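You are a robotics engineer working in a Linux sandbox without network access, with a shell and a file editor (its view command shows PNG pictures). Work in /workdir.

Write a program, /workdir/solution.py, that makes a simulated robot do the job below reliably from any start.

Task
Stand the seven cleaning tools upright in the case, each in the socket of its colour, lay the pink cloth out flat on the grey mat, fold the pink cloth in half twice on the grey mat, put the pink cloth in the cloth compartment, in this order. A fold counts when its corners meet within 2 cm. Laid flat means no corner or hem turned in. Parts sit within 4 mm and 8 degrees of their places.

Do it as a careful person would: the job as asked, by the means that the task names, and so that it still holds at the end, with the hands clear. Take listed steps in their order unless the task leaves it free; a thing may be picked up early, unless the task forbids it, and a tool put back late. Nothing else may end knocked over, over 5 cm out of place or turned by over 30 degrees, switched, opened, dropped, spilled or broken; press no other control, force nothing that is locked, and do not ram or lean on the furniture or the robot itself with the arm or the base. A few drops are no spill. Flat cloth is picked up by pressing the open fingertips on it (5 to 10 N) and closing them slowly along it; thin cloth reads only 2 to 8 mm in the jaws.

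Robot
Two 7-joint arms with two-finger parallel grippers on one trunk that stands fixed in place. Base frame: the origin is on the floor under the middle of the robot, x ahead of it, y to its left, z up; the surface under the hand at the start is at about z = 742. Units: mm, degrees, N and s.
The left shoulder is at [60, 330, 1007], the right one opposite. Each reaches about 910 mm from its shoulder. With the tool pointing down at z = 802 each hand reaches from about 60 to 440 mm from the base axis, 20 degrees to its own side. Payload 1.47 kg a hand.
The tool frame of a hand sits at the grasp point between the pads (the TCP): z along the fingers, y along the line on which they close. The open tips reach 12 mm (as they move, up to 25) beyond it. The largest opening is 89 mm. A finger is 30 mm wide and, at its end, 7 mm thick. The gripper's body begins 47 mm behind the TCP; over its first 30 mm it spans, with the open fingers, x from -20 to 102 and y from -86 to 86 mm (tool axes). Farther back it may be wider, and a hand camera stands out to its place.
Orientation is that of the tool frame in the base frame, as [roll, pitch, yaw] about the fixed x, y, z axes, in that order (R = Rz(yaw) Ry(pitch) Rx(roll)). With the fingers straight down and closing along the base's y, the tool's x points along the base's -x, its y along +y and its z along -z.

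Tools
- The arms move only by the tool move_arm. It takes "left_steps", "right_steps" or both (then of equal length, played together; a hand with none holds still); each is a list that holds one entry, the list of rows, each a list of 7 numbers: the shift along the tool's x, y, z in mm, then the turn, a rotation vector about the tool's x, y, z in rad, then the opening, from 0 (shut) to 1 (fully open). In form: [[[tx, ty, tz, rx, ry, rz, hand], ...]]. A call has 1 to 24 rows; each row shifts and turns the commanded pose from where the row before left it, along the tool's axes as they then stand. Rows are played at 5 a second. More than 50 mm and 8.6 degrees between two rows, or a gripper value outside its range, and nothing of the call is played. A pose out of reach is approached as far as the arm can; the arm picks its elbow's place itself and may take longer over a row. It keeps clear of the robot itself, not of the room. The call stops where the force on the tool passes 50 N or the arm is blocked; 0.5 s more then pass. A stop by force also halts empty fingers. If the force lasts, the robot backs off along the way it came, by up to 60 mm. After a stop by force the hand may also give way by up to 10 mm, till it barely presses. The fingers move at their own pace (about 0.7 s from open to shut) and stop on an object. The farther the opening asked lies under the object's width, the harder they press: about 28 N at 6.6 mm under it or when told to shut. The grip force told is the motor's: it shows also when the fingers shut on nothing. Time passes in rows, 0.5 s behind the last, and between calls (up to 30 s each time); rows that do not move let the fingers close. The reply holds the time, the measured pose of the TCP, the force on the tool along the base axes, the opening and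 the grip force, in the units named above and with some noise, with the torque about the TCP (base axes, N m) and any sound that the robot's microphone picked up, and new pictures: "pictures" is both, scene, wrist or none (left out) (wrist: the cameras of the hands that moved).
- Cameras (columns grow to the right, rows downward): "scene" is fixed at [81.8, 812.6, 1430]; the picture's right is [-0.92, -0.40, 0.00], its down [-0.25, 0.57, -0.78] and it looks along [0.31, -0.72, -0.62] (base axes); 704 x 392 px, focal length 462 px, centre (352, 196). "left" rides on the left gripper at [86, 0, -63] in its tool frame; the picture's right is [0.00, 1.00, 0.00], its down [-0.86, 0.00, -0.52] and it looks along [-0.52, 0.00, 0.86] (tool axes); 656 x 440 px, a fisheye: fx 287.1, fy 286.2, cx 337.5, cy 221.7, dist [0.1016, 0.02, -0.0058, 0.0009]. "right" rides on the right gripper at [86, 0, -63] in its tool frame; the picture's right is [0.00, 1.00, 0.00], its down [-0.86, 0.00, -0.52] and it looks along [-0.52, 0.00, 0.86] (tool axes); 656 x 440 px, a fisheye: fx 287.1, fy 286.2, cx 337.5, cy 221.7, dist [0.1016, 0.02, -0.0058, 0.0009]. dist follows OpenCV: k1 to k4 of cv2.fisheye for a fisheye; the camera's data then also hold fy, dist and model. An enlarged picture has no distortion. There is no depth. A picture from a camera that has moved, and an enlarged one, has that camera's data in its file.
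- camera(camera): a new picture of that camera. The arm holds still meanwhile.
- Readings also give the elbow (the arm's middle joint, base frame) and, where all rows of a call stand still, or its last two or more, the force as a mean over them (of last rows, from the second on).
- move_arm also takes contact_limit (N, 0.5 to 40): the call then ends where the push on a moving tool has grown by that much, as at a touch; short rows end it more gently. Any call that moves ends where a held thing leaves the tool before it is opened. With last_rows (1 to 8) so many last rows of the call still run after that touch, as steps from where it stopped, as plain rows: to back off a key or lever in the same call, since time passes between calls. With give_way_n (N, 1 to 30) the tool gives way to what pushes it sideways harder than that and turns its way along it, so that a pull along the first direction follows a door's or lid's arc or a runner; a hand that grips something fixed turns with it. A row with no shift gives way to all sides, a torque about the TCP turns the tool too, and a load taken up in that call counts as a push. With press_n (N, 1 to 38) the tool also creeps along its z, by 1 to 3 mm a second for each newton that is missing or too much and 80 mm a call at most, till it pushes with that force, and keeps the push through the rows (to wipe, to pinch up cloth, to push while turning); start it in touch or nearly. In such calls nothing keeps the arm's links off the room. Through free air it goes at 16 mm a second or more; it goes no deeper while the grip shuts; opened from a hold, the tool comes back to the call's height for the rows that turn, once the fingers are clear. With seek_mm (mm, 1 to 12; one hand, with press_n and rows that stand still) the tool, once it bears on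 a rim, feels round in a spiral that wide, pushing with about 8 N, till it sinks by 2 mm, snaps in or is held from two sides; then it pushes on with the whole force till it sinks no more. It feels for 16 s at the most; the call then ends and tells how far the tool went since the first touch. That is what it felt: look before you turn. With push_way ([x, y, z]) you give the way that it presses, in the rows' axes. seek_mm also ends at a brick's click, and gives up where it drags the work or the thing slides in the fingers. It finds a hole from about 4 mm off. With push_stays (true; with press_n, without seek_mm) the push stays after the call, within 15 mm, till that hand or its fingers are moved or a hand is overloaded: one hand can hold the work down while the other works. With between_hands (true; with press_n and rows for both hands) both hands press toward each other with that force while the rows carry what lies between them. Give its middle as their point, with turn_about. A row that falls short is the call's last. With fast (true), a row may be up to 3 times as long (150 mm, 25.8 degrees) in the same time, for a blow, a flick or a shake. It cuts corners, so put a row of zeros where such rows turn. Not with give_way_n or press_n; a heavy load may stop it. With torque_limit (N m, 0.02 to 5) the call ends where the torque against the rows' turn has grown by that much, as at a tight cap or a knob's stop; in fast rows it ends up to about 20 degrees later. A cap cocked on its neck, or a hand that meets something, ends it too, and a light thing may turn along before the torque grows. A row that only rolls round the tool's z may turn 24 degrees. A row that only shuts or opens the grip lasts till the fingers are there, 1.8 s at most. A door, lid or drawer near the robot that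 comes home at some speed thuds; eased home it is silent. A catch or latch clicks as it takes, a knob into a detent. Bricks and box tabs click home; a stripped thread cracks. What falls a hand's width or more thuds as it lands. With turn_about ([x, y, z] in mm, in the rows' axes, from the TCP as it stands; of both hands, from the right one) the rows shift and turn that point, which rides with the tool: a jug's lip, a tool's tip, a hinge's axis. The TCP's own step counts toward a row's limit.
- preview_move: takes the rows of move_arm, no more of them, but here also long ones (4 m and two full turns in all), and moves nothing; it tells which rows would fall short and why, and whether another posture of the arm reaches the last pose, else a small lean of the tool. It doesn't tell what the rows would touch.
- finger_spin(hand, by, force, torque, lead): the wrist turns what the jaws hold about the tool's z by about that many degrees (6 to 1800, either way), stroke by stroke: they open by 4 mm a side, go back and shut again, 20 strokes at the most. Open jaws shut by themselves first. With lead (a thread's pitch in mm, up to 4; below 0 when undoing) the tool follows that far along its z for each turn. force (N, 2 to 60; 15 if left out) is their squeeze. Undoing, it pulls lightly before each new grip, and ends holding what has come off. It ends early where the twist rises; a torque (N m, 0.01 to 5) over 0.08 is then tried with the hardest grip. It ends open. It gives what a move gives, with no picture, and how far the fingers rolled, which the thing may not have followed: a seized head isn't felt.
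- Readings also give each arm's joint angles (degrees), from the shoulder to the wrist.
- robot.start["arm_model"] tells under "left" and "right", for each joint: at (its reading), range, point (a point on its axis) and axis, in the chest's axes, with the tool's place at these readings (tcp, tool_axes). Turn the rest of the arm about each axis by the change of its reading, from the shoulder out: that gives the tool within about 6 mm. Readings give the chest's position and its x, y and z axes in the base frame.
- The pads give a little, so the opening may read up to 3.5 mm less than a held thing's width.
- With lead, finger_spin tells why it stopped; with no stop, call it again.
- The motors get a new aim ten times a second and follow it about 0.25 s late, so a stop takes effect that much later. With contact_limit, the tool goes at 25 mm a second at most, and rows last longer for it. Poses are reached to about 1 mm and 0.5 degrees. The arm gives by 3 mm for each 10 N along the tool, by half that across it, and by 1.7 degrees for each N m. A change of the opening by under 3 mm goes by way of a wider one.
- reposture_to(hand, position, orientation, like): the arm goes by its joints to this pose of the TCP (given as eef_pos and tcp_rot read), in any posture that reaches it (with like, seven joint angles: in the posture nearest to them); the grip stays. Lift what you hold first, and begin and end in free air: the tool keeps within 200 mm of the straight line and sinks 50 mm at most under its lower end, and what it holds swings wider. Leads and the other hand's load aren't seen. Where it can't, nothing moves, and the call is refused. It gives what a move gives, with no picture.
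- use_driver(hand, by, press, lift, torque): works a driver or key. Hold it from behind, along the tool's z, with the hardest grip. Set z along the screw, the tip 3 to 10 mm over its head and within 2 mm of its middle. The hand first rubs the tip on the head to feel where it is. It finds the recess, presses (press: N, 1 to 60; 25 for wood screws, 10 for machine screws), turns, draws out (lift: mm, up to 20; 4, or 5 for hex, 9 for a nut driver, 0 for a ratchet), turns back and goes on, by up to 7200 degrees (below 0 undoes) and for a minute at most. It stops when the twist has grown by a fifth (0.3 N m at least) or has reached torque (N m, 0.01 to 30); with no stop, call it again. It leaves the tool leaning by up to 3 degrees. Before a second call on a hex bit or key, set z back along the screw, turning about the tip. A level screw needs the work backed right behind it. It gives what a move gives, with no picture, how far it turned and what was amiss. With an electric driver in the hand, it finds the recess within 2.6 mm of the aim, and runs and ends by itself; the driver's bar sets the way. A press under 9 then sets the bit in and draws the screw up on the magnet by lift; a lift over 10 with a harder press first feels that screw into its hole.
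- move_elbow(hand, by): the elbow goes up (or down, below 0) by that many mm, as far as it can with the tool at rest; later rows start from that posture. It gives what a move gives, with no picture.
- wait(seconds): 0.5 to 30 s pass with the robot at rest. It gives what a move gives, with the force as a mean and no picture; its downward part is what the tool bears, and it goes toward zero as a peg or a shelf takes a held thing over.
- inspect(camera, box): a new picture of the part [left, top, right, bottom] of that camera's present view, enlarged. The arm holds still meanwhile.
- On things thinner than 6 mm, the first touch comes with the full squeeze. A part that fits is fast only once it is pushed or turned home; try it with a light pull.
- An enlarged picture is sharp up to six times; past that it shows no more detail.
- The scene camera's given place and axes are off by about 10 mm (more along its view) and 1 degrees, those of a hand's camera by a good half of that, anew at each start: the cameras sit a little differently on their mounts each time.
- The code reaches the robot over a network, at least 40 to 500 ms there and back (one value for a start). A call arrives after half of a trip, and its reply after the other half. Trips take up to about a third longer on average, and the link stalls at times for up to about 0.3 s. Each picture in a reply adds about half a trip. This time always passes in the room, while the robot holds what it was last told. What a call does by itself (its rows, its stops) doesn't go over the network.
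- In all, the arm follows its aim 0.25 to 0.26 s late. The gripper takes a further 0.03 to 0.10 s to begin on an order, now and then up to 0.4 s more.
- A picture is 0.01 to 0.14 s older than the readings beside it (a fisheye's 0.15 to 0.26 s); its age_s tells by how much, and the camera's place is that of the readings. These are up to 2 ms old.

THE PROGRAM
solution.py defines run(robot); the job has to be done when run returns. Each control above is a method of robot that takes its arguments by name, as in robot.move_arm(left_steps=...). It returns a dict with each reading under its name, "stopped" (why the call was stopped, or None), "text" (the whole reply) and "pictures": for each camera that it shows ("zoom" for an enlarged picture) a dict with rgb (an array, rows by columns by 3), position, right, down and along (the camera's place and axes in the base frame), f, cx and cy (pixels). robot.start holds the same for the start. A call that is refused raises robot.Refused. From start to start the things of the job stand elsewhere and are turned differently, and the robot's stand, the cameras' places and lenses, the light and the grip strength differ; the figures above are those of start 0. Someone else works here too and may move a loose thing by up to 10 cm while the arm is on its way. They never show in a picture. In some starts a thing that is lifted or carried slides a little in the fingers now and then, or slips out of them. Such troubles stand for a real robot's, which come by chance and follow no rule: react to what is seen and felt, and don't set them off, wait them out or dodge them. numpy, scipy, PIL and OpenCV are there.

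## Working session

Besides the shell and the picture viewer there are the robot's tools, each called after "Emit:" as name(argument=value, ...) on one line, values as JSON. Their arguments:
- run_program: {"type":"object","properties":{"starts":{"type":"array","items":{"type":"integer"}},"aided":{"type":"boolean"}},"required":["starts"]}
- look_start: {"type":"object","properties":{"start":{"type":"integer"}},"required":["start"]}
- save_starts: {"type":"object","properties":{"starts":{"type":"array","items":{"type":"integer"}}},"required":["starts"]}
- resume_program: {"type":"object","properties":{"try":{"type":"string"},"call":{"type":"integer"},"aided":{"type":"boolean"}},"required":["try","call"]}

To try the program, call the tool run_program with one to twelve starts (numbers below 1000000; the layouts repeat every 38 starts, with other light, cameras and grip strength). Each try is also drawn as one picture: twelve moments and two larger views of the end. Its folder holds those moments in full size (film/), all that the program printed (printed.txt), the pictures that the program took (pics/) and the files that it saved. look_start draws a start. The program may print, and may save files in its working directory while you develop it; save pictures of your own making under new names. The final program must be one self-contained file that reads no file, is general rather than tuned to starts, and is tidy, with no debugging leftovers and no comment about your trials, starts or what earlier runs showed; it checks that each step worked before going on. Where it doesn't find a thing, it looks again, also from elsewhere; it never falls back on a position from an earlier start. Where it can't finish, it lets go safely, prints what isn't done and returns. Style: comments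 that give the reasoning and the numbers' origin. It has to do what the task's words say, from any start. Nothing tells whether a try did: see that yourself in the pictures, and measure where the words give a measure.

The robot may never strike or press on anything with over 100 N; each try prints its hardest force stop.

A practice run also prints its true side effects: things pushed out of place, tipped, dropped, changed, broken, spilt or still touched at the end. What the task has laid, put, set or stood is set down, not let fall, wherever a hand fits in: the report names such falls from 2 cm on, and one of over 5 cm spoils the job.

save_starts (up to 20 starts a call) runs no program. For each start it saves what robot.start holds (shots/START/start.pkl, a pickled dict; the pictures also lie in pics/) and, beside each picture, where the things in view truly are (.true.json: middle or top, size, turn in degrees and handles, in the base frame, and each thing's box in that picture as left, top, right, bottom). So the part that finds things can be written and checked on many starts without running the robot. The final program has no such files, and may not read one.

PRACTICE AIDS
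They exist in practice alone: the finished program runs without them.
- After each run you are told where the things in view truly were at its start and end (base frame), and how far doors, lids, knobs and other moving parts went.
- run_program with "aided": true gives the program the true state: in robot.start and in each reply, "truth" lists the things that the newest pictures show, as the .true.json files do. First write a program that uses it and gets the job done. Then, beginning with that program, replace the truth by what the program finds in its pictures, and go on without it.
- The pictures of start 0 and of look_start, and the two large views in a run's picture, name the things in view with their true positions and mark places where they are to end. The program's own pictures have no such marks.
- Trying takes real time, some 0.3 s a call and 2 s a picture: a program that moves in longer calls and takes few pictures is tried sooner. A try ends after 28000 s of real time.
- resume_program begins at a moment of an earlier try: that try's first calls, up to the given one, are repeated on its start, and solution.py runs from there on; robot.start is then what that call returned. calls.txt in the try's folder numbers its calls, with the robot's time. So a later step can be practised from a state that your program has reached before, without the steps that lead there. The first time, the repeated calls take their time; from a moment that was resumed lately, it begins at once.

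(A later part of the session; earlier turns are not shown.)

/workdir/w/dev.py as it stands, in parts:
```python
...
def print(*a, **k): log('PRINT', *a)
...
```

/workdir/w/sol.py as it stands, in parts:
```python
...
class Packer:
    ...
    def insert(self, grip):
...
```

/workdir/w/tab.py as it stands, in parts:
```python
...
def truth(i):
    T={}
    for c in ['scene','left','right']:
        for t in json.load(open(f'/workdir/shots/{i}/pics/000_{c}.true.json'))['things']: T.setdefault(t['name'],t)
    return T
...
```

View /workdir/w/a.png

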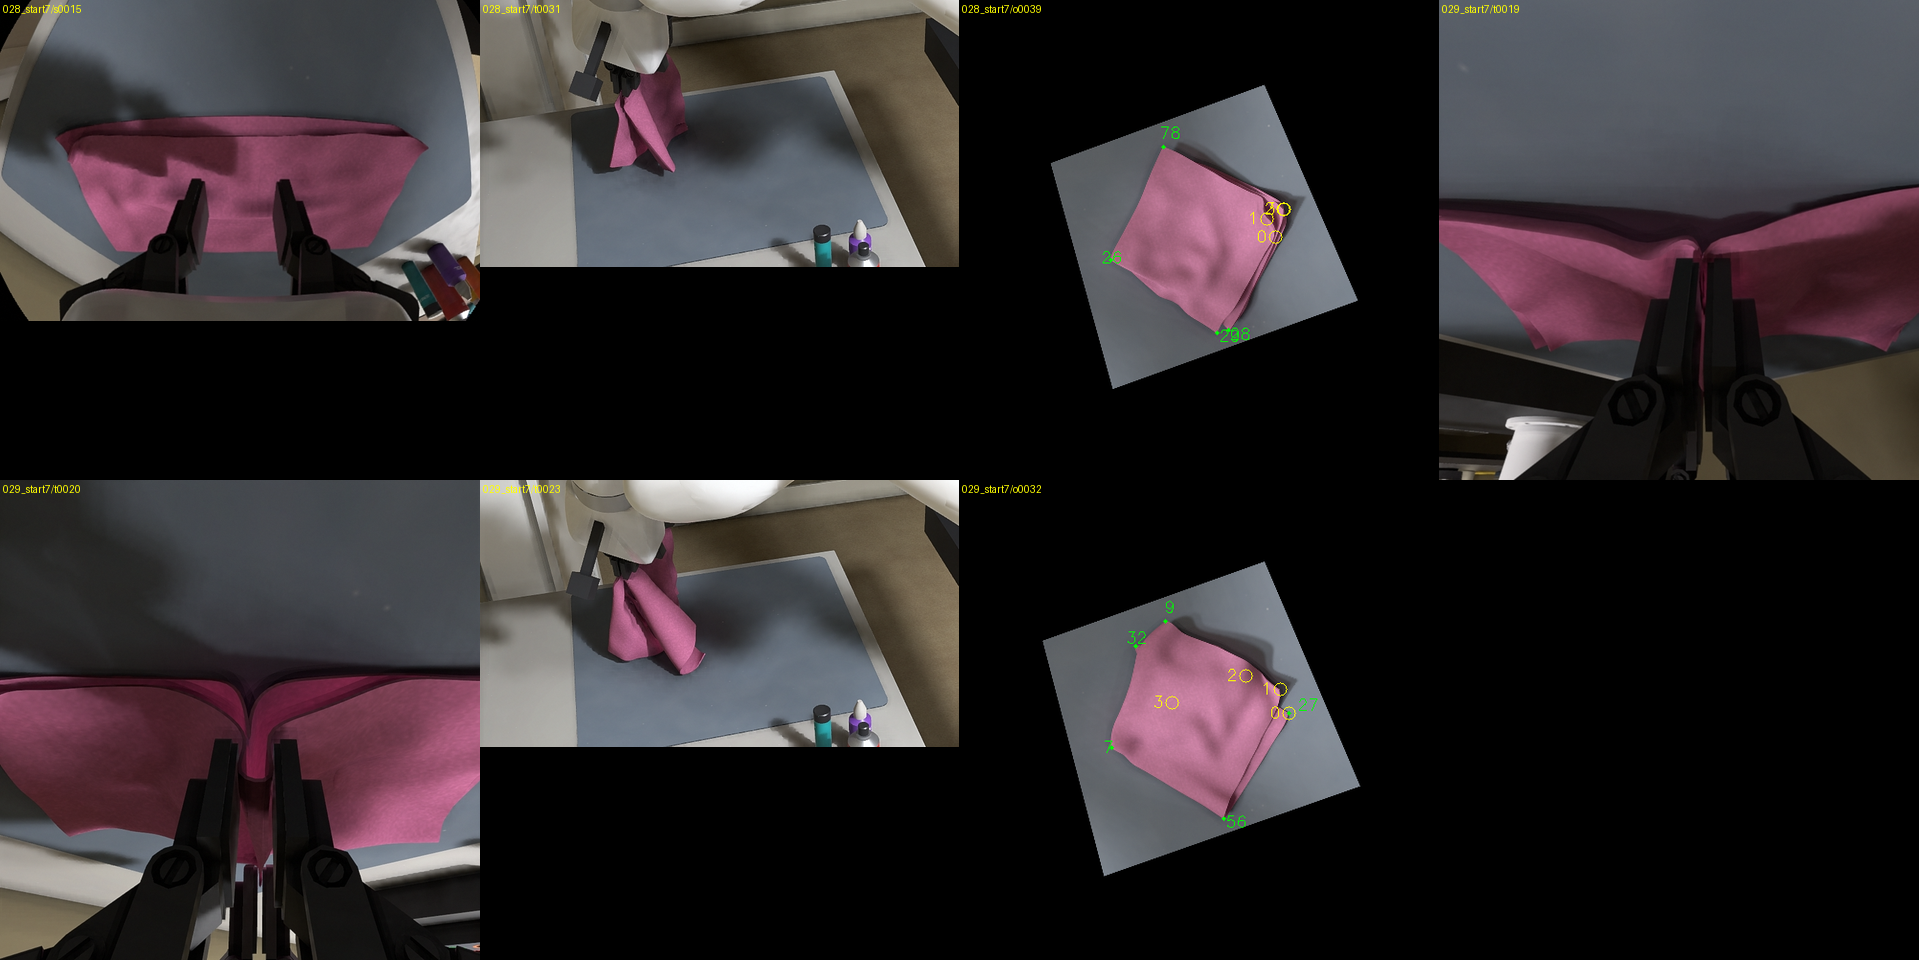

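```bash
cd /workdir
grep "press_n': 8" runs/028*/log.txt | head -1 | cut -c1-260; cat w/t8.py w/t4.py w/tab.py; python3 - <<'E'
import sys; sys.path.insert(0,'w'); from tab import truth
print([(i,)+tuple(int(v) for v in truth(i).get('grey mat',{'top':[660,-255]})['top'][:2]) for i in range(38)])
E
cat src/32_toolsee.py | sed -n 60,133p
```

```text
[22 392s]   . e_arm 6 {'press_n': 8} 11r L [ 595.5 -114.9  770. ] F[-1.   2.6  8.6] g38.3/2 J[38 61 -3 56 16 64 78] R [ 527.1 -196.9  769.8] F[-3.2 -1.5  7.4] g38.1/2 J[  4  19  11 134  10  18 135]  
# dry run of the cloth motions with a kinematic fake robot
from t4 import *
class Dry:
    def __init__(s,start): s.start=start; s.r=dict(start); s.n=0
    def move_arm(s,**k):
        for h,side in (('left',1),('right',-1)):
            for row in k.get(h+'_steps',[[]])[0][:4 if k.get('contact_limit')==2 else 99]:
                assert length(np.array(row[:3]))<50.01 and np.degrees(length(np.array(row[3:6])))<8.61,row
                R=Rotation.from_euler('xyz',s.r[h+'_tcp_rot'],degrees=True)
                s.r[h+'_eef_pos']=s.r[h+'_eef_pos']+R.apply(row[:3]); s.r[h+'_tcp_rot']=(R*Rotation.from_rotvec(row[3:6])).as_euler('xyz',degrees=True); s.r[h+'_finger_gap']=max(2.4,89*row[6]); s.r[h+'_joint angles']=EASY_POSTURE
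        s.n+=len(next(iter(k.values()))[0])*.2+.5
        s.r['stopped']='as much as was asked' if k.get('contact_limit')==2 else None; return s.r
    def __getattr__(s,n): return lambda **k: s.r
def dry(s):
    site=fake(s); site.tools={k:site.socket(k) for k in KINDS}; site.rig.robot=Dry(site.rig.robot.start)
    for h in site.rig.hands: site.rig.rest(h)
    return site
def poly(P): return Outline(np.concatenate([np.linspace(a,b,int(length(b-a)*2),endpoint=False) for a,b in zip(P,np.roll(P,-1,0))]))
if __name__=='__main__':
  for s in (0,1,11,16):
    site=dry(s); f=Folder(site); M=site.mat.to_base
    outs=iter([poly(M([(-60,-60),(60,-60),(60,60),(-60,60)])),poly(M([(-165,140),(40,-125),(140,-115),(130,-20)])),poly(M([(-140,140),(-140,-140),(140,-140),(140,140)]))])
    f.look=lambda *a: next(outs); import sol; sol.log=print; t=time.time()
    f.spread(); print(s,site.rig.robot.n,time.time()-t)
import sys,pickle,time,types; sys.path.insert(0,'/workdir/w')
from sol import *; from tab import truth
def fake(s):
    d=pickle.load(open(f'/workdir/shots/{s}/start.pkl','rb')); T=truth(s); rig=Rig(types.SimpleNamespace(start=d)); site=Site(rig)
    C=T['black kit case']; site.case=Frame(np.array(C['centre'][:2]),C['yaw']); site.mat=Frame(np.array(T.get('grey mat',{'top':[660,-255]})['top'][:2],float),0)
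    site.tools={k:Tool(k,at_height(T[k.name]['centre'],T[k.name]['foot_top_z'][0]),UP) for k in KINDS if k.name in T}; return site
if __name__=='__main__':
  for s in range(38):
    site=fake(s); p=Packer(site); out=[]; t=time.time()
    for k in p.choose_order(list(site.tools)):
        try: g,r=p.choose_grip(site.tools[k]); out.append('%s-%s%d:%.0f'%(k.name[0],g.hand.name[0],g.tilt,r) if r<7 else '')
        except Setback: out.append('NONE')
        site.tools[k]=site.socket(k)
    print(s,*out,end='|')
import json,pickle,numpy as np
def truth(i):
    T={}
    for c in ['scene','left','right']:
        for t in json.load(open(f'/workdir/shots/{i}/pics/000_{c}.true.json'))['things']: T.setdefault(t['name'],t)
    return T
if __name__=='__main__':
  sizes={}
  for i in range(38):
    try:T=truth(i)
    except Exception: continue
    d=pickle.load(open(f'shots/{i}/start.pkl','rb'))
    c=T['black kit case'];m=T.get('grey mat',{'top':None,'yaw':None});cl=T.get('pink cloth',{'centre':[0,0],'lies_open':0,'top_z':0})
    tools=[t for n,t in T.items() if n.split()[0] in 'blue red purple yellow green orange teal'.split() and 'size' in t]
    P=np.array([t['centre'][:2] for t in tools]);R=np.array([t['size'][0]/2 for t in tools])
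    D=np.linalg.norm(P[:,None]-P[None],axis=2)-R[:,None]-R[None]+np.eye(len(P))*1e3
    for n,t in T.items(): sizes.setdefault(n,set()).add(tuple(t.get('size',[])))
    print(i,'case',c['centre'][:2],c['yaw'],c['foot_top_z'],'mat',m['top'],m['yaw'],'cl',cl['centre'][:2],cl['lies_open'],cl['top_z'],'n',len(tools),'x',P[:,0].min(),P[:,0].max(),'y',P[:,1].min(),P[:,1].max(),'gap %.0f'%D.min())
  for k,v in sizes.items(): print(k,v)
[(0, 410, -155), (1, 560, -105), (2, 510, -155), (3, 560, -155), (4, 610, -55), (5, 560, -155), (6, 510, -55), (7, 560, -155), (8, 560, -105), (9, 510, -155), (10, 560, -105), (11, 610, 45), (12, 510, -155), (13, 410, -155), (14, 560, -55), (15, 560, -105), (16, 660, -255), (17, 660, -255), (18, 410, -155), (19, 510, -55), (20, 510, -155), (21, 560, -155), (22, 610, -155), (23, 510, -155), (24, 610, -155), (25, 610, -105), (26, 560, -55), (27, 610, -105), (28, 510, -155), (29, 510, -105), (30, 510, -55), (31, 610, -155), (32, 560, -55), (33, 510, -155), (34, 510, -155), (35, 560, -55), (36, 610, -105), (37, 560, -105)]
    def edges(self, eye):
        """Points on the edges that the eye sees, and for each a direction along its edge."""
        rims = ((self.kind.radius, 1.0), *self.kind.rims)
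        aside = length(np.cross(eye - self.foot, self.axis))
        points, further = [], []
        for (radius, height), (next_radius, next_height) in zip(rims, (*rims[1:], (0, 0))):
            beyond = radius - self.kind.radius
            arc = np.linspace(-70, 70, 15) if next_radius else np.arange(0, 360, 15)
            points.append(self.surface(eye, [height], arc, beyond))
            further.append(self.surface(eye, [height], arc + 1, beyond))
            if abs(next_radius - radius) < 0.5:     # a straight side, with its two outlines
                grazing = np.degrees(np.arccos(min(radius / aside, 0.9)))
                heights = np.arange(height + 2, next_height - 1, 3)
                points.append(self.surface(eye, heights, (-grazing, grazing), beyond))
                further.append(points[-1] + self.axis)
        return np.concatenate(points), np.concatenate(further) - np.concatenate(points)


def fit_tool(view, place, doubts):
    """The tool's exact pose in a close picture, or None if it is not there. place(x) gives the
    pose for a few numbers x, each of which is mostly within its doubt of zero. The pose is
    the one whose edges cross the most contrast, searched in ever finer grids."""
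    eye, count = view.position, len(doubts)
    kind = place(np.zeros(count)).kind
    channels = cv2.split(np.log(cv2.GaussianBlur(view.rgb, (0, 0), 1.0) + 25))
    grid = np.array(list(itertools.product(np.linspace(-1, 1, {2: 41, 3: 21, 4: 13}[count]), repeat=count)))
    x = np.zeros(count)
    for reach in (12.0, 4.0, 1.5, 0.5):
        points, along = place(x).edges(eye)
        across = unit(np.cross(eye - points, along))
        steps = np.arange(-2 * reach - 1, 2 * reach + 1, 0.1)
        lines = points[:, None] + steps[:, None] * across[:, None]
        slopes = [gaussian_filter1d(view.sample(channel, lines), 2, order=1) / 0.1 for channel in channels]
        contrast = np.tanh(np.linalg.norm(slopes, axis=0) / 0.5)     # so that no edge outshouts the rest
        contrast = gaussian_filter1d(maximum_filter1d(contrast, 1 + 2 * int(reach / 2)), reach / 2)
        # How far each edge moves with each number; the grid is spread evenly over such moves.
        rates = np.stack([np.sum((place(x + step).edges(eye)[0] - points) * across, axis=1)
                          for step in np.eye(count)])
        spread = rates @ rates.T / len(points) + 0.16 * np.eye(count)
        changes = reach * grid @ np.linalg.inv(np.linalg.cholesky(spread))
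        cells = np.clip(np.rint((changes @ rates - steps[0]) / 0.1).astype(int), 0, len(steps) - 1)
        scores = contrast[np.arange(len(points)), cells].mean(axis=1)
        scores -= 0.025 * np.sum(np.log1p(((x + changes) / doubts) ** 2), axis=1)
        x = x + changes[np.argmax(scores)]
    log('    fit', x, scores.max(), place(x).likeness(view, colour_match(view.rgb, kind)))
    # A tool scores about 0.7 and clutter 0.3; the right colour, where it shows, adds to that.
    return place(x) if scores.max() + 0.2 * place(x).likeness(view, colour_match(view.rgb, kind)) > 0.45 else None


def refit_tool(view, tool):
    """A tool that stands or lies where it was, give or take a centimetre, or None."""
    if tool.upright:
        return fit_tool(view, lambda x: Tool(tool.kind, tool.foot + [*x, 0], UP), (10, 10))
    half = tool.kind.body / 2

    def place(x):
        axis = at_height(toward(bearing(tool.axis) + x[2]), 0)
        return Tool(tool.kind, tool.at(half) + [x[0], x[1], 0] - half * axis, axis)

    return fit_tool(view, place, (10, 10, 15))


def refit_held(view, tool, pose):
    """A held tool as it really sits: between flat pads it can slide and pivot, and across
    them it seems a little off by what is left of the camera's error."""
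    pivot = (pose.to_base(TIP) - tool.foot) @ tool.axis

    def place(x):
        axis = Rotation.from_rotvec(x[3] * pose.axes[:, 1], degrees=True).apply(tool.axis)
        return Tool(tool.kind, tool.at(pivot) + pose.axes @ x[:3] - pivot * axis, axis)

    return fit_tool(view, place, (1, 1.5, 3, 1))
```

```bash
cd /workdir && wc -l src/*.py w/*.py && cat src/10_base.py src/20_rig.py
```

```text
   227 src/10_base.py
   204 src/20_rig.py
   142 src/30_find.py
   133 src/32_toolsee.py
   222 src/35_site.py
   233 src/40_tools.py
   125 src/50_clothsee.py
   258 src/60_cloth.py
    52 w/cal0.py
     1 w/cfg.py
    13 w/crop.py
    67 w/dev.py
    54 w/exp1.py
    27 w/exp10.py
    17 w/exp2.py
    13 w/exp3.py
     9 w/exp4.py
    67 w/exp5.py
     9 w/exp6.py
    38 w/exp7.py
    35 w/exp8.py
    19 w/exp9.py
    20 w/hue.py
    22 w/hue2.py
    78 w/lib0.py
    47 w/lib6.py
     5 w/mkcfg.py
    24 w/mont.py
     1 w/p.py
    11 w/pic.py
    21 w/prof.py
    57 w/res.py
    10 w/rv.py
  1544 w/sol.py
     8 w/t1.py
    14 w/t2.py
    22 w/t3.py
    14 w/t4.py
    12 w/t5.py
    22 w/t6.py
    15 w/t7.py
    24 w/t8.py
    19 w/tab.py
  3955 total
"""Packs the cleaning kit: seven tools into their sockets, then the cloth, spread and folded.

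Everything is found with the two hand cameras, which are first calibrated on the case's
coloured rings. Every step is a loop of look, act, look again, so a thing that was moved or
that slipped is simply found anew. Lengths are in mm and angles in degrees, in the base frame.
"""
import itertools
from dataclasses import dataclass
from functools import cached_property

import cv2
import numpy as np
from scipy.ndimage import gaussian_filter1d, map_coordinates, maximum_filter1d
from scipy.optimize import least_squares
from scipy.spatial import cKDTree
from scipy.spatial.transform import Rotation

# ------------------------------------------------------------------------------------------
# The workplace and the things (sizes as measured; their places are always looked for)
# ------------------------------------------------------------------------------------------
TABLE_Z = 740.0
MAT_Z = 742.0
MAT_SIZE = np.array([380.0, 360.0])
TABLE_FROM_MAT = np.array([[-210.0, -192.0], [320.0, 650.0]])     # its corners; a wall is behind
CASE_SIZE = np.array([298.0, 188.0])
CASE_TOP = 770.0
CASE_FLOOR = 746.0
COMPARTMENT_AT = np.array([55.0, 0.0])     # in the case's axes, x along its length
COMPARTMENT_SIZE = 180.0
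RING_WIDTH = 4.0
SOCKET_PLAY = 1.0                   # a socket's radius exceeds its tool's by this much
UP = np.array([0.0, 0.0, 1.0])


@dataclass(frozen=True)
class Kind:
    """A cleaning tool: a coloured cylinder with a neutral top, and the socket it belongs in."""
    name: str
    hue: float          # of body and ring, in white light
    socket: tuple       # in the case's axes
    radius: float
    rims: tuple         # (radius, height) of each edge round it, from the top of the body up

    @property
    def body(self):
        return self.rims[0][1]

    @property
    def height(self):
        return self.rims[-1][1]

    @property
    def shoulder(self):
        """The height up to which it has its full width."""
        return max(height for radius, height in self.rims if radius >= self.radius)


KINDS = (       # in packing order: those held lowest go first, while there is most room
    Kind("green gel pot", 129, (-69, 23), 18, ((18.3, 44), (18.3, 54.5), (16.8, 56))),
    Kind("purple dropper bottle", 268, (-122, -62), 13, ((13, 52), (7, 58.5), (7, 68), (2.5, 79))),
    Kind("yellow keyboard brush", 42, (-69, 69), 10, ((10, 58), (8.2, 66), (8, 86))),
    Kind("blue screen spray", 222, (-122, 62), 16, ((16, 74), (8, 82), (6, 86), (6, 96), (5, 97))),
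    Kind("teal lens pen", 181, (-69, -69), 9.5, ((9.8, 64), (9.8, 74.5), (8.3, 76))),
    Kind("orange swab tube", 19, (-69, -26), 12, ((12.3, 72), (12.3, 82.5), (10.8, 84))),
    Kind("red air duster", 2, (-122, 0), 17, ((17, 82), (8, 90), (6, 94), (6, 104), (5, 105))),
)


class Setback(Exception):
    """A step did not go as planned; its caller makes things safe, looks and tries again."""


class Slipped(Setback):
    """What a hand held has left it."""


# ------------------------------------------------------------------------------------------
# Geometry
# ------------------------------------------------------------------------------------------
def toward(angle):
    """The level unit vector (or vectors) with that bearing."""
    angle = np.radians(angle)
    return np.stack([np.cos(angle), np.sin(angle)], axis=-1)


def bearing(vector):
    return float(np.degrees(np.arctan2(vector[1], vector[0])))


def wrap(angle, middle=0.0, period=360.0):
    """The equivalent angle nearest to middle."""
    return (angle - middle + period / 2) % period - period / 2 + middle


def length(vectors):
    return np.linalg.norm(vectors, axis=-1)


def unit(vectors):
    return vectors / np.maximum(np.linalg.norm(vectors, axis=-1, keepdims=True), 1e-9)


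def at_height(points, z):
    points = np.asarray(points, float)[..., :2]
    return np.concatenate([points, np.full(points.shape[:-1] + (1,), float(z))], axis=-1)


def outside(*excess):
    """The distance from a box or cylinder, given by how much a point exceeds each extent."""
    excess = np.array(excess)
    return np.linalg.norm(np.maximum(excess, 0), axis=0) + np.minimum(excess.max(axis=0), 0)


@dataclass(frozen=True)
class Frame:
    """Where something lies on the table and how it is turned."""
    middle: np.ndarray
    turn: float

    def to_base(self, local):
        return self.middle + np.asarray(local) @ toward([self.turn, self.turn + 90])

    def to_local(self, points):
        return (np.asarray(points)[..., :2] - self.middle) @ toward([self.turn, self.turn + 90]).T

    def corners(self, size):
        return self.to_base(np.array([[-1, -1], [1, -1], [1, 1], [-1, 1]]) * size / 2)


@dataclass(frozen=True)
class Pose:
    """A hand's pose. From straight down, with its camera on the side that yaw points to, the
    fingers swing out along the level vector lean, by as many degrees as that is long. Unlike
    roll, pitch and yaw these numbers blend smoothly, and yaw tells which way the wrist turns."""
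    tcp: np.ndarray
    yaw: float
    lean: np.ndarray = (0.0, 0.0)

    @cached_property
    def axes(self):
        swing = Rotation.from_rotvec([self.lean[1], -self.lean[0], 0], degrees=True)
        return (swing * Rotation.from_euler("xz", [180, self.yaw], degrees=True)).as_matrix()

    @classmethod
    def putting(cls, local, point, yaw, lean=(0.0, 0.0)):
        """The pose that puts a point given in the tool's axes on a point in the room."""
        return cls(point - cls(point, yaw, lean).axes @ local, yaw, lean)

    def __add__(self, shift):
        return Pose(self.tcp + shift, self.yaw, self.lean)

    def moved_with(self, start, end):
        """The same pose on a thing that has moved from one frame on the table to another."""
        turn = Frame(np.zeros(2), end.turn - start.turn)
        return Pose(at_height(end.to_base(start.to_local(self.tcp)), self.tcp[2]),
                    self.yaw + turn.turn, turn.to_base(self.lean))

    def to_base(self, local):
        return self.tcp + np.asarray(local) @ self.axes.T

    def to_local(self, points):
        return (points - self.tcp) @ self.axes


# ------------------------------------------------------------------------------------------
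# Pictures
# ------------------------------------------------------------------------------------------
class View:
    """A picture with its camera, corrected by mount (a shift and a turn in the camera's axes)
    and by white (the colour in which it shows a neutral surface)."""

    def __init__(self, picture, mount, white=1.0):
        self.picture, self.white = picture, white
        given = np.array([picture["right"], picture["down"], picture["along"]])
        self.position = picture["position"] + mount[:3] @ given
        self.axes = Rotation.from_rotvec(mount[3:] @ given, degrees=True).apply(given)
        self.focal = np.array([picture["f"], picture.get("fy", picture["f"])])
        self.centre = np.array([picture["cx"], picture["cy"]]) - 0.75       # as array indices
        self.size = np.array(picture["rgb"].shape[1::-1])

    @cached_property
    def rgb(self):
        return (np.asarray(self.picture["rgb"]) / self.white).astype(np.float32)

    def _image_radius(self, angle):
        if self.picture.get("model") != "fisheye":
            return np.tan(np.minimum(angle, 1.5))
        return angle * np.polyval([*self.picture["dist"][::-1], 1.0], angle ** 2)

    def project(self, points):
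        seen = (np.asarray(points) - self.position) @ self.axes.T
        angle = np.arctan2(length(seen[..., :2]), seen[..., 2])
        return self.centre + self.focal * unit(seen[..., :2]) * self._image_radius(angle)[..., None]

    def on_level(self, pixels, z):
        """Where the rays of these pixels meet the level z."""
        offset = (pixels - self.centre) / self.focal
        angles = np.linspace(0, 1.5, 1500)
        angle = np.interp(length(offset), self._image_radius(angles), angles)[..., None]
        rays = np.concatenate([unit(offset) * np.sin(angle), np.cos(angle)], axis=-1) @ self.axes
        return self.position + rays * (z - self.position[2]) / rays[..., 2:]

    def shows(self, points):
        pixels = self.project(points)
        return np.all((pixels >= 0) & (pixels <= self.size - 1), axis=-1)

    def sample(self, image, points):
        """A one-channel image's values where these points appear (0 outside the picture)."""
        pixels = self.project(points)
        return map_coordinates(image, [pixels[..., 1], pixels[..., 0]], order=1)

    def resample(self, image, grid):
        """The image as it falls on a grid of points, such as that of level_grid."""
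        pixels = self.project(grid).astype(np.float32)
        return cv2.remap(image, pixels[..., 0], pixels[..., 1], cv2.INTER_LINEAR)


def level_grid(middle, half, z, pitch):
    """A square of points round middle; x grows with the column and y with the row."""
    steps = np.arange(-half, half + pitch / 2, pitch)
    return at_height(np.stack(np.meshgrid(steps, steps), axis=-1) + middle[:2], z)


def peak(image):
    return np.unravel_index(np.argmax(image), image.shape)


# ------------------------------------------------------------------------------------------
# The robot
# ------------------------------------------------------------------------------------------
OPEN = 89.0
STRIDE = 48.0       # mm and degrees per row, just under the limits of move_arm
SWING = 8.3
ROWS_PER_CALL = 24
TIP = np.array([0.0, 0.0, 25.0])    # between the fingertips of a hand opened by up to 40 mm
# From the arm model: the last bend lies 247 mm behind the TCP and 76 mm off the tool's axis,
# and gets at most 649 mm from the shoulder. Near that end the arm is slow, so less is used.
WRIST_BACK, WRIST_ASIDE, ARM_LENGTH = 247.0, 76.0, 636.0
ARM_FOLDED = 200.0
EASY_POSTURE = [-20, -27, 0, 130, 0, 75, 0]     # elbow up, wrist mid-range


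class Hand:
    """One arm with its gripper and camera."""

    def __init__(self, rig, name, side):
        self.rig, self.name, self.side = rig, name, side
        self.shoulder = np.array([60.0, 330.0 * side, 1007.0])
        self.asked_gap = OPEN
        self.mount, self.white = np.zeros(6), np.ones(3)
        view = View(rig.robot.start["pictures"][name], self.mount)
        self.camera_at = self.pose.to_local(view.position)
        self.camera_axes = view.axes @ self.pose.axes

    def reading(self, name):
        return self.rig.reply[f"{self.name}_{name}"]

    @property
    def gap(self):
        return self.reading("finger_gap")

    @property
    def pose(self):
        tcp = np.array(self.reading("eef_pos"), float)
        axes = Rotation.from_euler("xyz", self.reading("tcp_rot"), degrees=True).as_matrix()
        lean = np.degrees(np.arccos(np.clip(-axes[2, 2], -1, 1))) * toward(bearing(axes[:, 2]))
        upright = Rotation.from_rotvec([-lean[1], lean[0], 0], degrees=True)
        # The last joint tells how far the wrist is wound up from the arm's own direction.
        wound = self.heading(tcp) + self.side * self.reading("joint angles")[6]
        return Pose(tcp, wrap(bearing(upright.apply(axes[:, 0])), wound), lean)

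    @property
    def tip(self):
        return self.pose.to_base(TIP)

    @property
    def rest_pose(self):
        """High, near and on its own side: out of the other hand's way and view."""
        return Pose(np.array([360.0, 500.0 * self.side, 1030.0]), 25.0 * self.side)

    def heading(self, point):
        return bearing(point[:2] - self.shoulder[:2])

    def reaches(self, pose, spare=0.0):
        back = pose.to_local(self.shoulder) + WRIST_BACK * UP
        span = np.hypot(back[2], length(back[:2]) - WRIST_ASIDE)
        # The last joint turns 175 degrees either way; the elbow's swing uses some of that.
        wound = abs(wrap(pose.yaw - self.heading(pose.tcp)))
        # With the hand in line with the forearm the wrist would have to flip, so keep it bent.
        # The raised elbow makes the forearm up to 62 degrees steeper than the arm as a whole.
        bend = (np.degrees(np.arctan2(length(back[:2]) - WRIST_ASIDE, -back[2]))
                - np.interp(span, [200, 400, 600, 650], [62, 55, 28, 10]))
        return ARM_FOLDED <= span <= ARM_LENGTH - spare and wound <= 140 and bend >= 12

    def to(self, pose=None, gap=None, stride=STRIDE, rows=1):
        """One leg of a move. Those of the two hands are played together when joined by |."""
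        return {self: (pose, gap, stride, rows)}

    def tip_pose(self, point, yaw, lean=(0.0, 0.0)):
        """The fingertips at point, with yaw and lean as near to these as the arm allows."""
        yaw = self.heading(point) + np.clip(wrap(yaw - self.heading(point)), -135, 135)
        for extra in sorted(range(-45, 91, 3), key=abs):
            pose = Pose.putting(TIP, point, yaw, lean + extra * toward(self.heading(point)))
            if self.reaches(pose):
                return pose
        raise Setback(f"the {self.name} hand can't reach {np.round(point)}")

    def view_pose(self, target, distance, slant=0.0, twist=0.0, above=14.0):
        """A pose whose camera sees target from that distance, from slant degrees off the
        vertical on the shoulder's side, or from as near to that as the arm gets.
        The target shows above the picture's middle, since the fingers fill the lower part."""
        heading = self.heading(target)
        sight = np.array([0, -np.sin(np.radians(above)), np.cos(np.radians(above))]) @ self.camera_axes
        upright = Pose(target, heading + twist).axes @ sight
        own_lean = np.degrees(np.arccos(-upright[2])) * unit(upright[:2])
        for further, angle in itertools.product((0, 50, 100, 150, 200),
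                                                sorted(range(-36, 57, 4), key=lambda a: abs(a - slant))):
            pose = Pose.putting(self.camera_at + (distance + further) * sight, target, heading + twist,
                                angle * toward(heading) - own_lean)
            if self.reaches(pose, spare=10):
                return pose
        raise Setback(f"the {self.name} hand can't get a view of {np.round(target)}")

    def look(self):
        return View(self.rig.robot.camera(camera=self.name)["pictures"][self.name], self.mount, self.white)

    def look_closely(self, points):
        """An enlarged picture that takes in these points, as far as they are in view."""
        pose = self.pose
        right, down, along = self.camera_axes @ pose.axes.T
        whole = View(dict(self.rig.robot.start["pictures"][self.name], right=right, down=down,
                          along=along, position=pose.to_base(self.camera_at)), self.mount)
        pixels = whole.project(points).reshape(-1, 2)
        low = np.clip(pixels.min(axis=0) - 4, 0, whole.size - 40)
        high = np.clip(pixels.max(axis=0) + 4, low + 39, whole.size - 1)
        reply = self.rig.robot.inspect(camera=self.name, box=[int(v) for v in (*low, *high)])
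        return View(reply["pictures"]["zoom"], self.mount, self.white)


class Rig:
    """Turns poses into the robot's rows and keeps its latest readings."""

    def __init__(self, robot):
        self.robot = robot
        self.reply = robot.start
        self.left, self.right = self.hands = Hand(self, "left", 1), Hand(self, "right", -1)

    def other(self, hand):
        return self.right if hand is self.left else self.left

    def _rows(self, legs):
        """Rows for each hand that takes part, and the pose that each row ends in."""
        hands = [hand for hand in self.hands if any(hand in leg for leg in legs)]
        states = {hand: [np.r_[hand.pose.tcp, hand.pose.yaw, hand.pose.lean, hand.asked_gap]]
                  for hand in hands}
        for leg in legs:
            ends = {hand: states[hand][-1].copy() for hand in hands}
            count = 1
            for hand, (pose, gap, stride, rows) in leg.items():
                if pose is not None:
                    ends[hand][:6] = *pose.tcp, wrap(pose.yaw, hand.heading(pose.tcp)), *pose.lean
                if gap is not None:
                    ends[hand][6] = gap
                change = ends[hand] - states[hand][-1]
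                count = max(count, rows, length(change[:3]) / stride,
                            (abs(change[3]) + length(change[4:6])) / SWING)
            for hand in hands:
                states[hand] += list(np.linspace(states[hand][-1], ends[hand], int(np.ceil(count)) + 1)[1:])
        rows, poses = {}, {}
        for hand in hands:
            path = [Pose(state[:3], state[3], state[4:6]) for state in states[hand]]
            rows[hand] = [np.r_[a.to_local(b.tcp), Rotation.from_matrix(a.axes.T @ b.axes).as_rotvec(),
                                np.clip(state[6] / OPEN, 0, 1)].round(6).tolist()
                          for a, b, state in zip(path, path[1:], states[hand][1:])]
            poses[hand] = path[1:]
        return rows, poses

    def _raise_elbows(self, legs):
        """Move by move an elbow sags outward. Reaching out from there would wind the shoulder
        up to its stop, so the elbow is raised before a long move."""
        for hand in self.hands:
            goals = [leg[hand][0] for leg in legs if hand in leg and leg[hand][0]]
            lift, roll = np.radians(hand.reading("joint angles")[1:3])
            sag = np.degrees(np.arcsin(abs(np.sin(lift) * np.sin(roll))))
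            wound_up = lift < 0 and np.cos(roll) < 0
            if sag > 20 and not wound_up and any(length(goal.tcp - hand.pose.tcp) > 100 for goal in goals):
                self.reply = self.robot.move_elbow(hand=hand.name, by=200)

    def move(self, *legs, **options):
        """Plays the legs. Returns whether a touch (contact_limit) ended them early; any other
        early end is a Setback."""
        if not options:
            self._raise_elbows(legs)
        rows, poses = self._rows(legs)
        count = len(next(iter(rows.values())))
        # Rows go on from the commanded pose, which a loaded arm misses by up to 1 mm per N.
        leeway = {hand: 15 + length(np.array(hand.reading("force"))) for hand in rows}
        for first in range(0, count, ROWS_PER_CALL):
            last = min(first + ROWS_PER_CALL, count)
            steps = {f"{hand.name}_steps": [rows[hand][first:last]] for hand in rows}
            self.reply = self.robot.move_arm(**steps, **options)
            stopped = self.reply["stopped"]
            if stopped and ("as much as was asked" in stopped or "seek_mm" in options):
                return True
            if stopped:
                raise (Slipped if "left the tool" in stopped else Setback)(stopped)
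            for hand in rows:
                # A row out of reach ends a call without a stop. Pressing moves the hand too.
                if "press_n" not in options and length(hand.pose.tcp - poses[hand][last - 1].tcp) > leeway[hand]:
                    raise Setback(f"the {hand.name} arm fell short")
                hand.asked_gap = rows[hand][last - 1][6] * OPEN
        return False

    def settle(self):
        """The arm lags by 0.25 s and a picture is as old again, so wait before measuring."""
        self.reply = self.robot.wait(seconds=0.5)

    def rest(self, hand):
        """Takes an empty hand up and aside, and undoes any twist that its arm has gathered."""
        pose = hand.rest_pose
        if hand.pose.tcp[2] < 940:
            self.move(hand.to(Pose(at_height(hand.pose.tcp, 950), hand.pose.yaw, hand.pose.lean)))
        twist = np.abs(np.subtract(hand.reading("joint angles"), EASY_POSTURE))[[0, 2, 4, 6]]
        if np.any(twist > [120, 90, 70, 130]):
            angles = Rotation.from_matrix(pose.axes).as_euler("xyz", degrees=True)
            self.reply = self.robot.reposture_to(hand=hand.name, position=pose.tcp.tolist(),
                                                 orientation=angles.tolist(), like=EASY_POSTURE)
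        if length(hand.pose.tcp - pose.tcp) > 20 or hand.asked_gap < OPEN - 1:
            self.move(hand.to(pose, OPEN))
```

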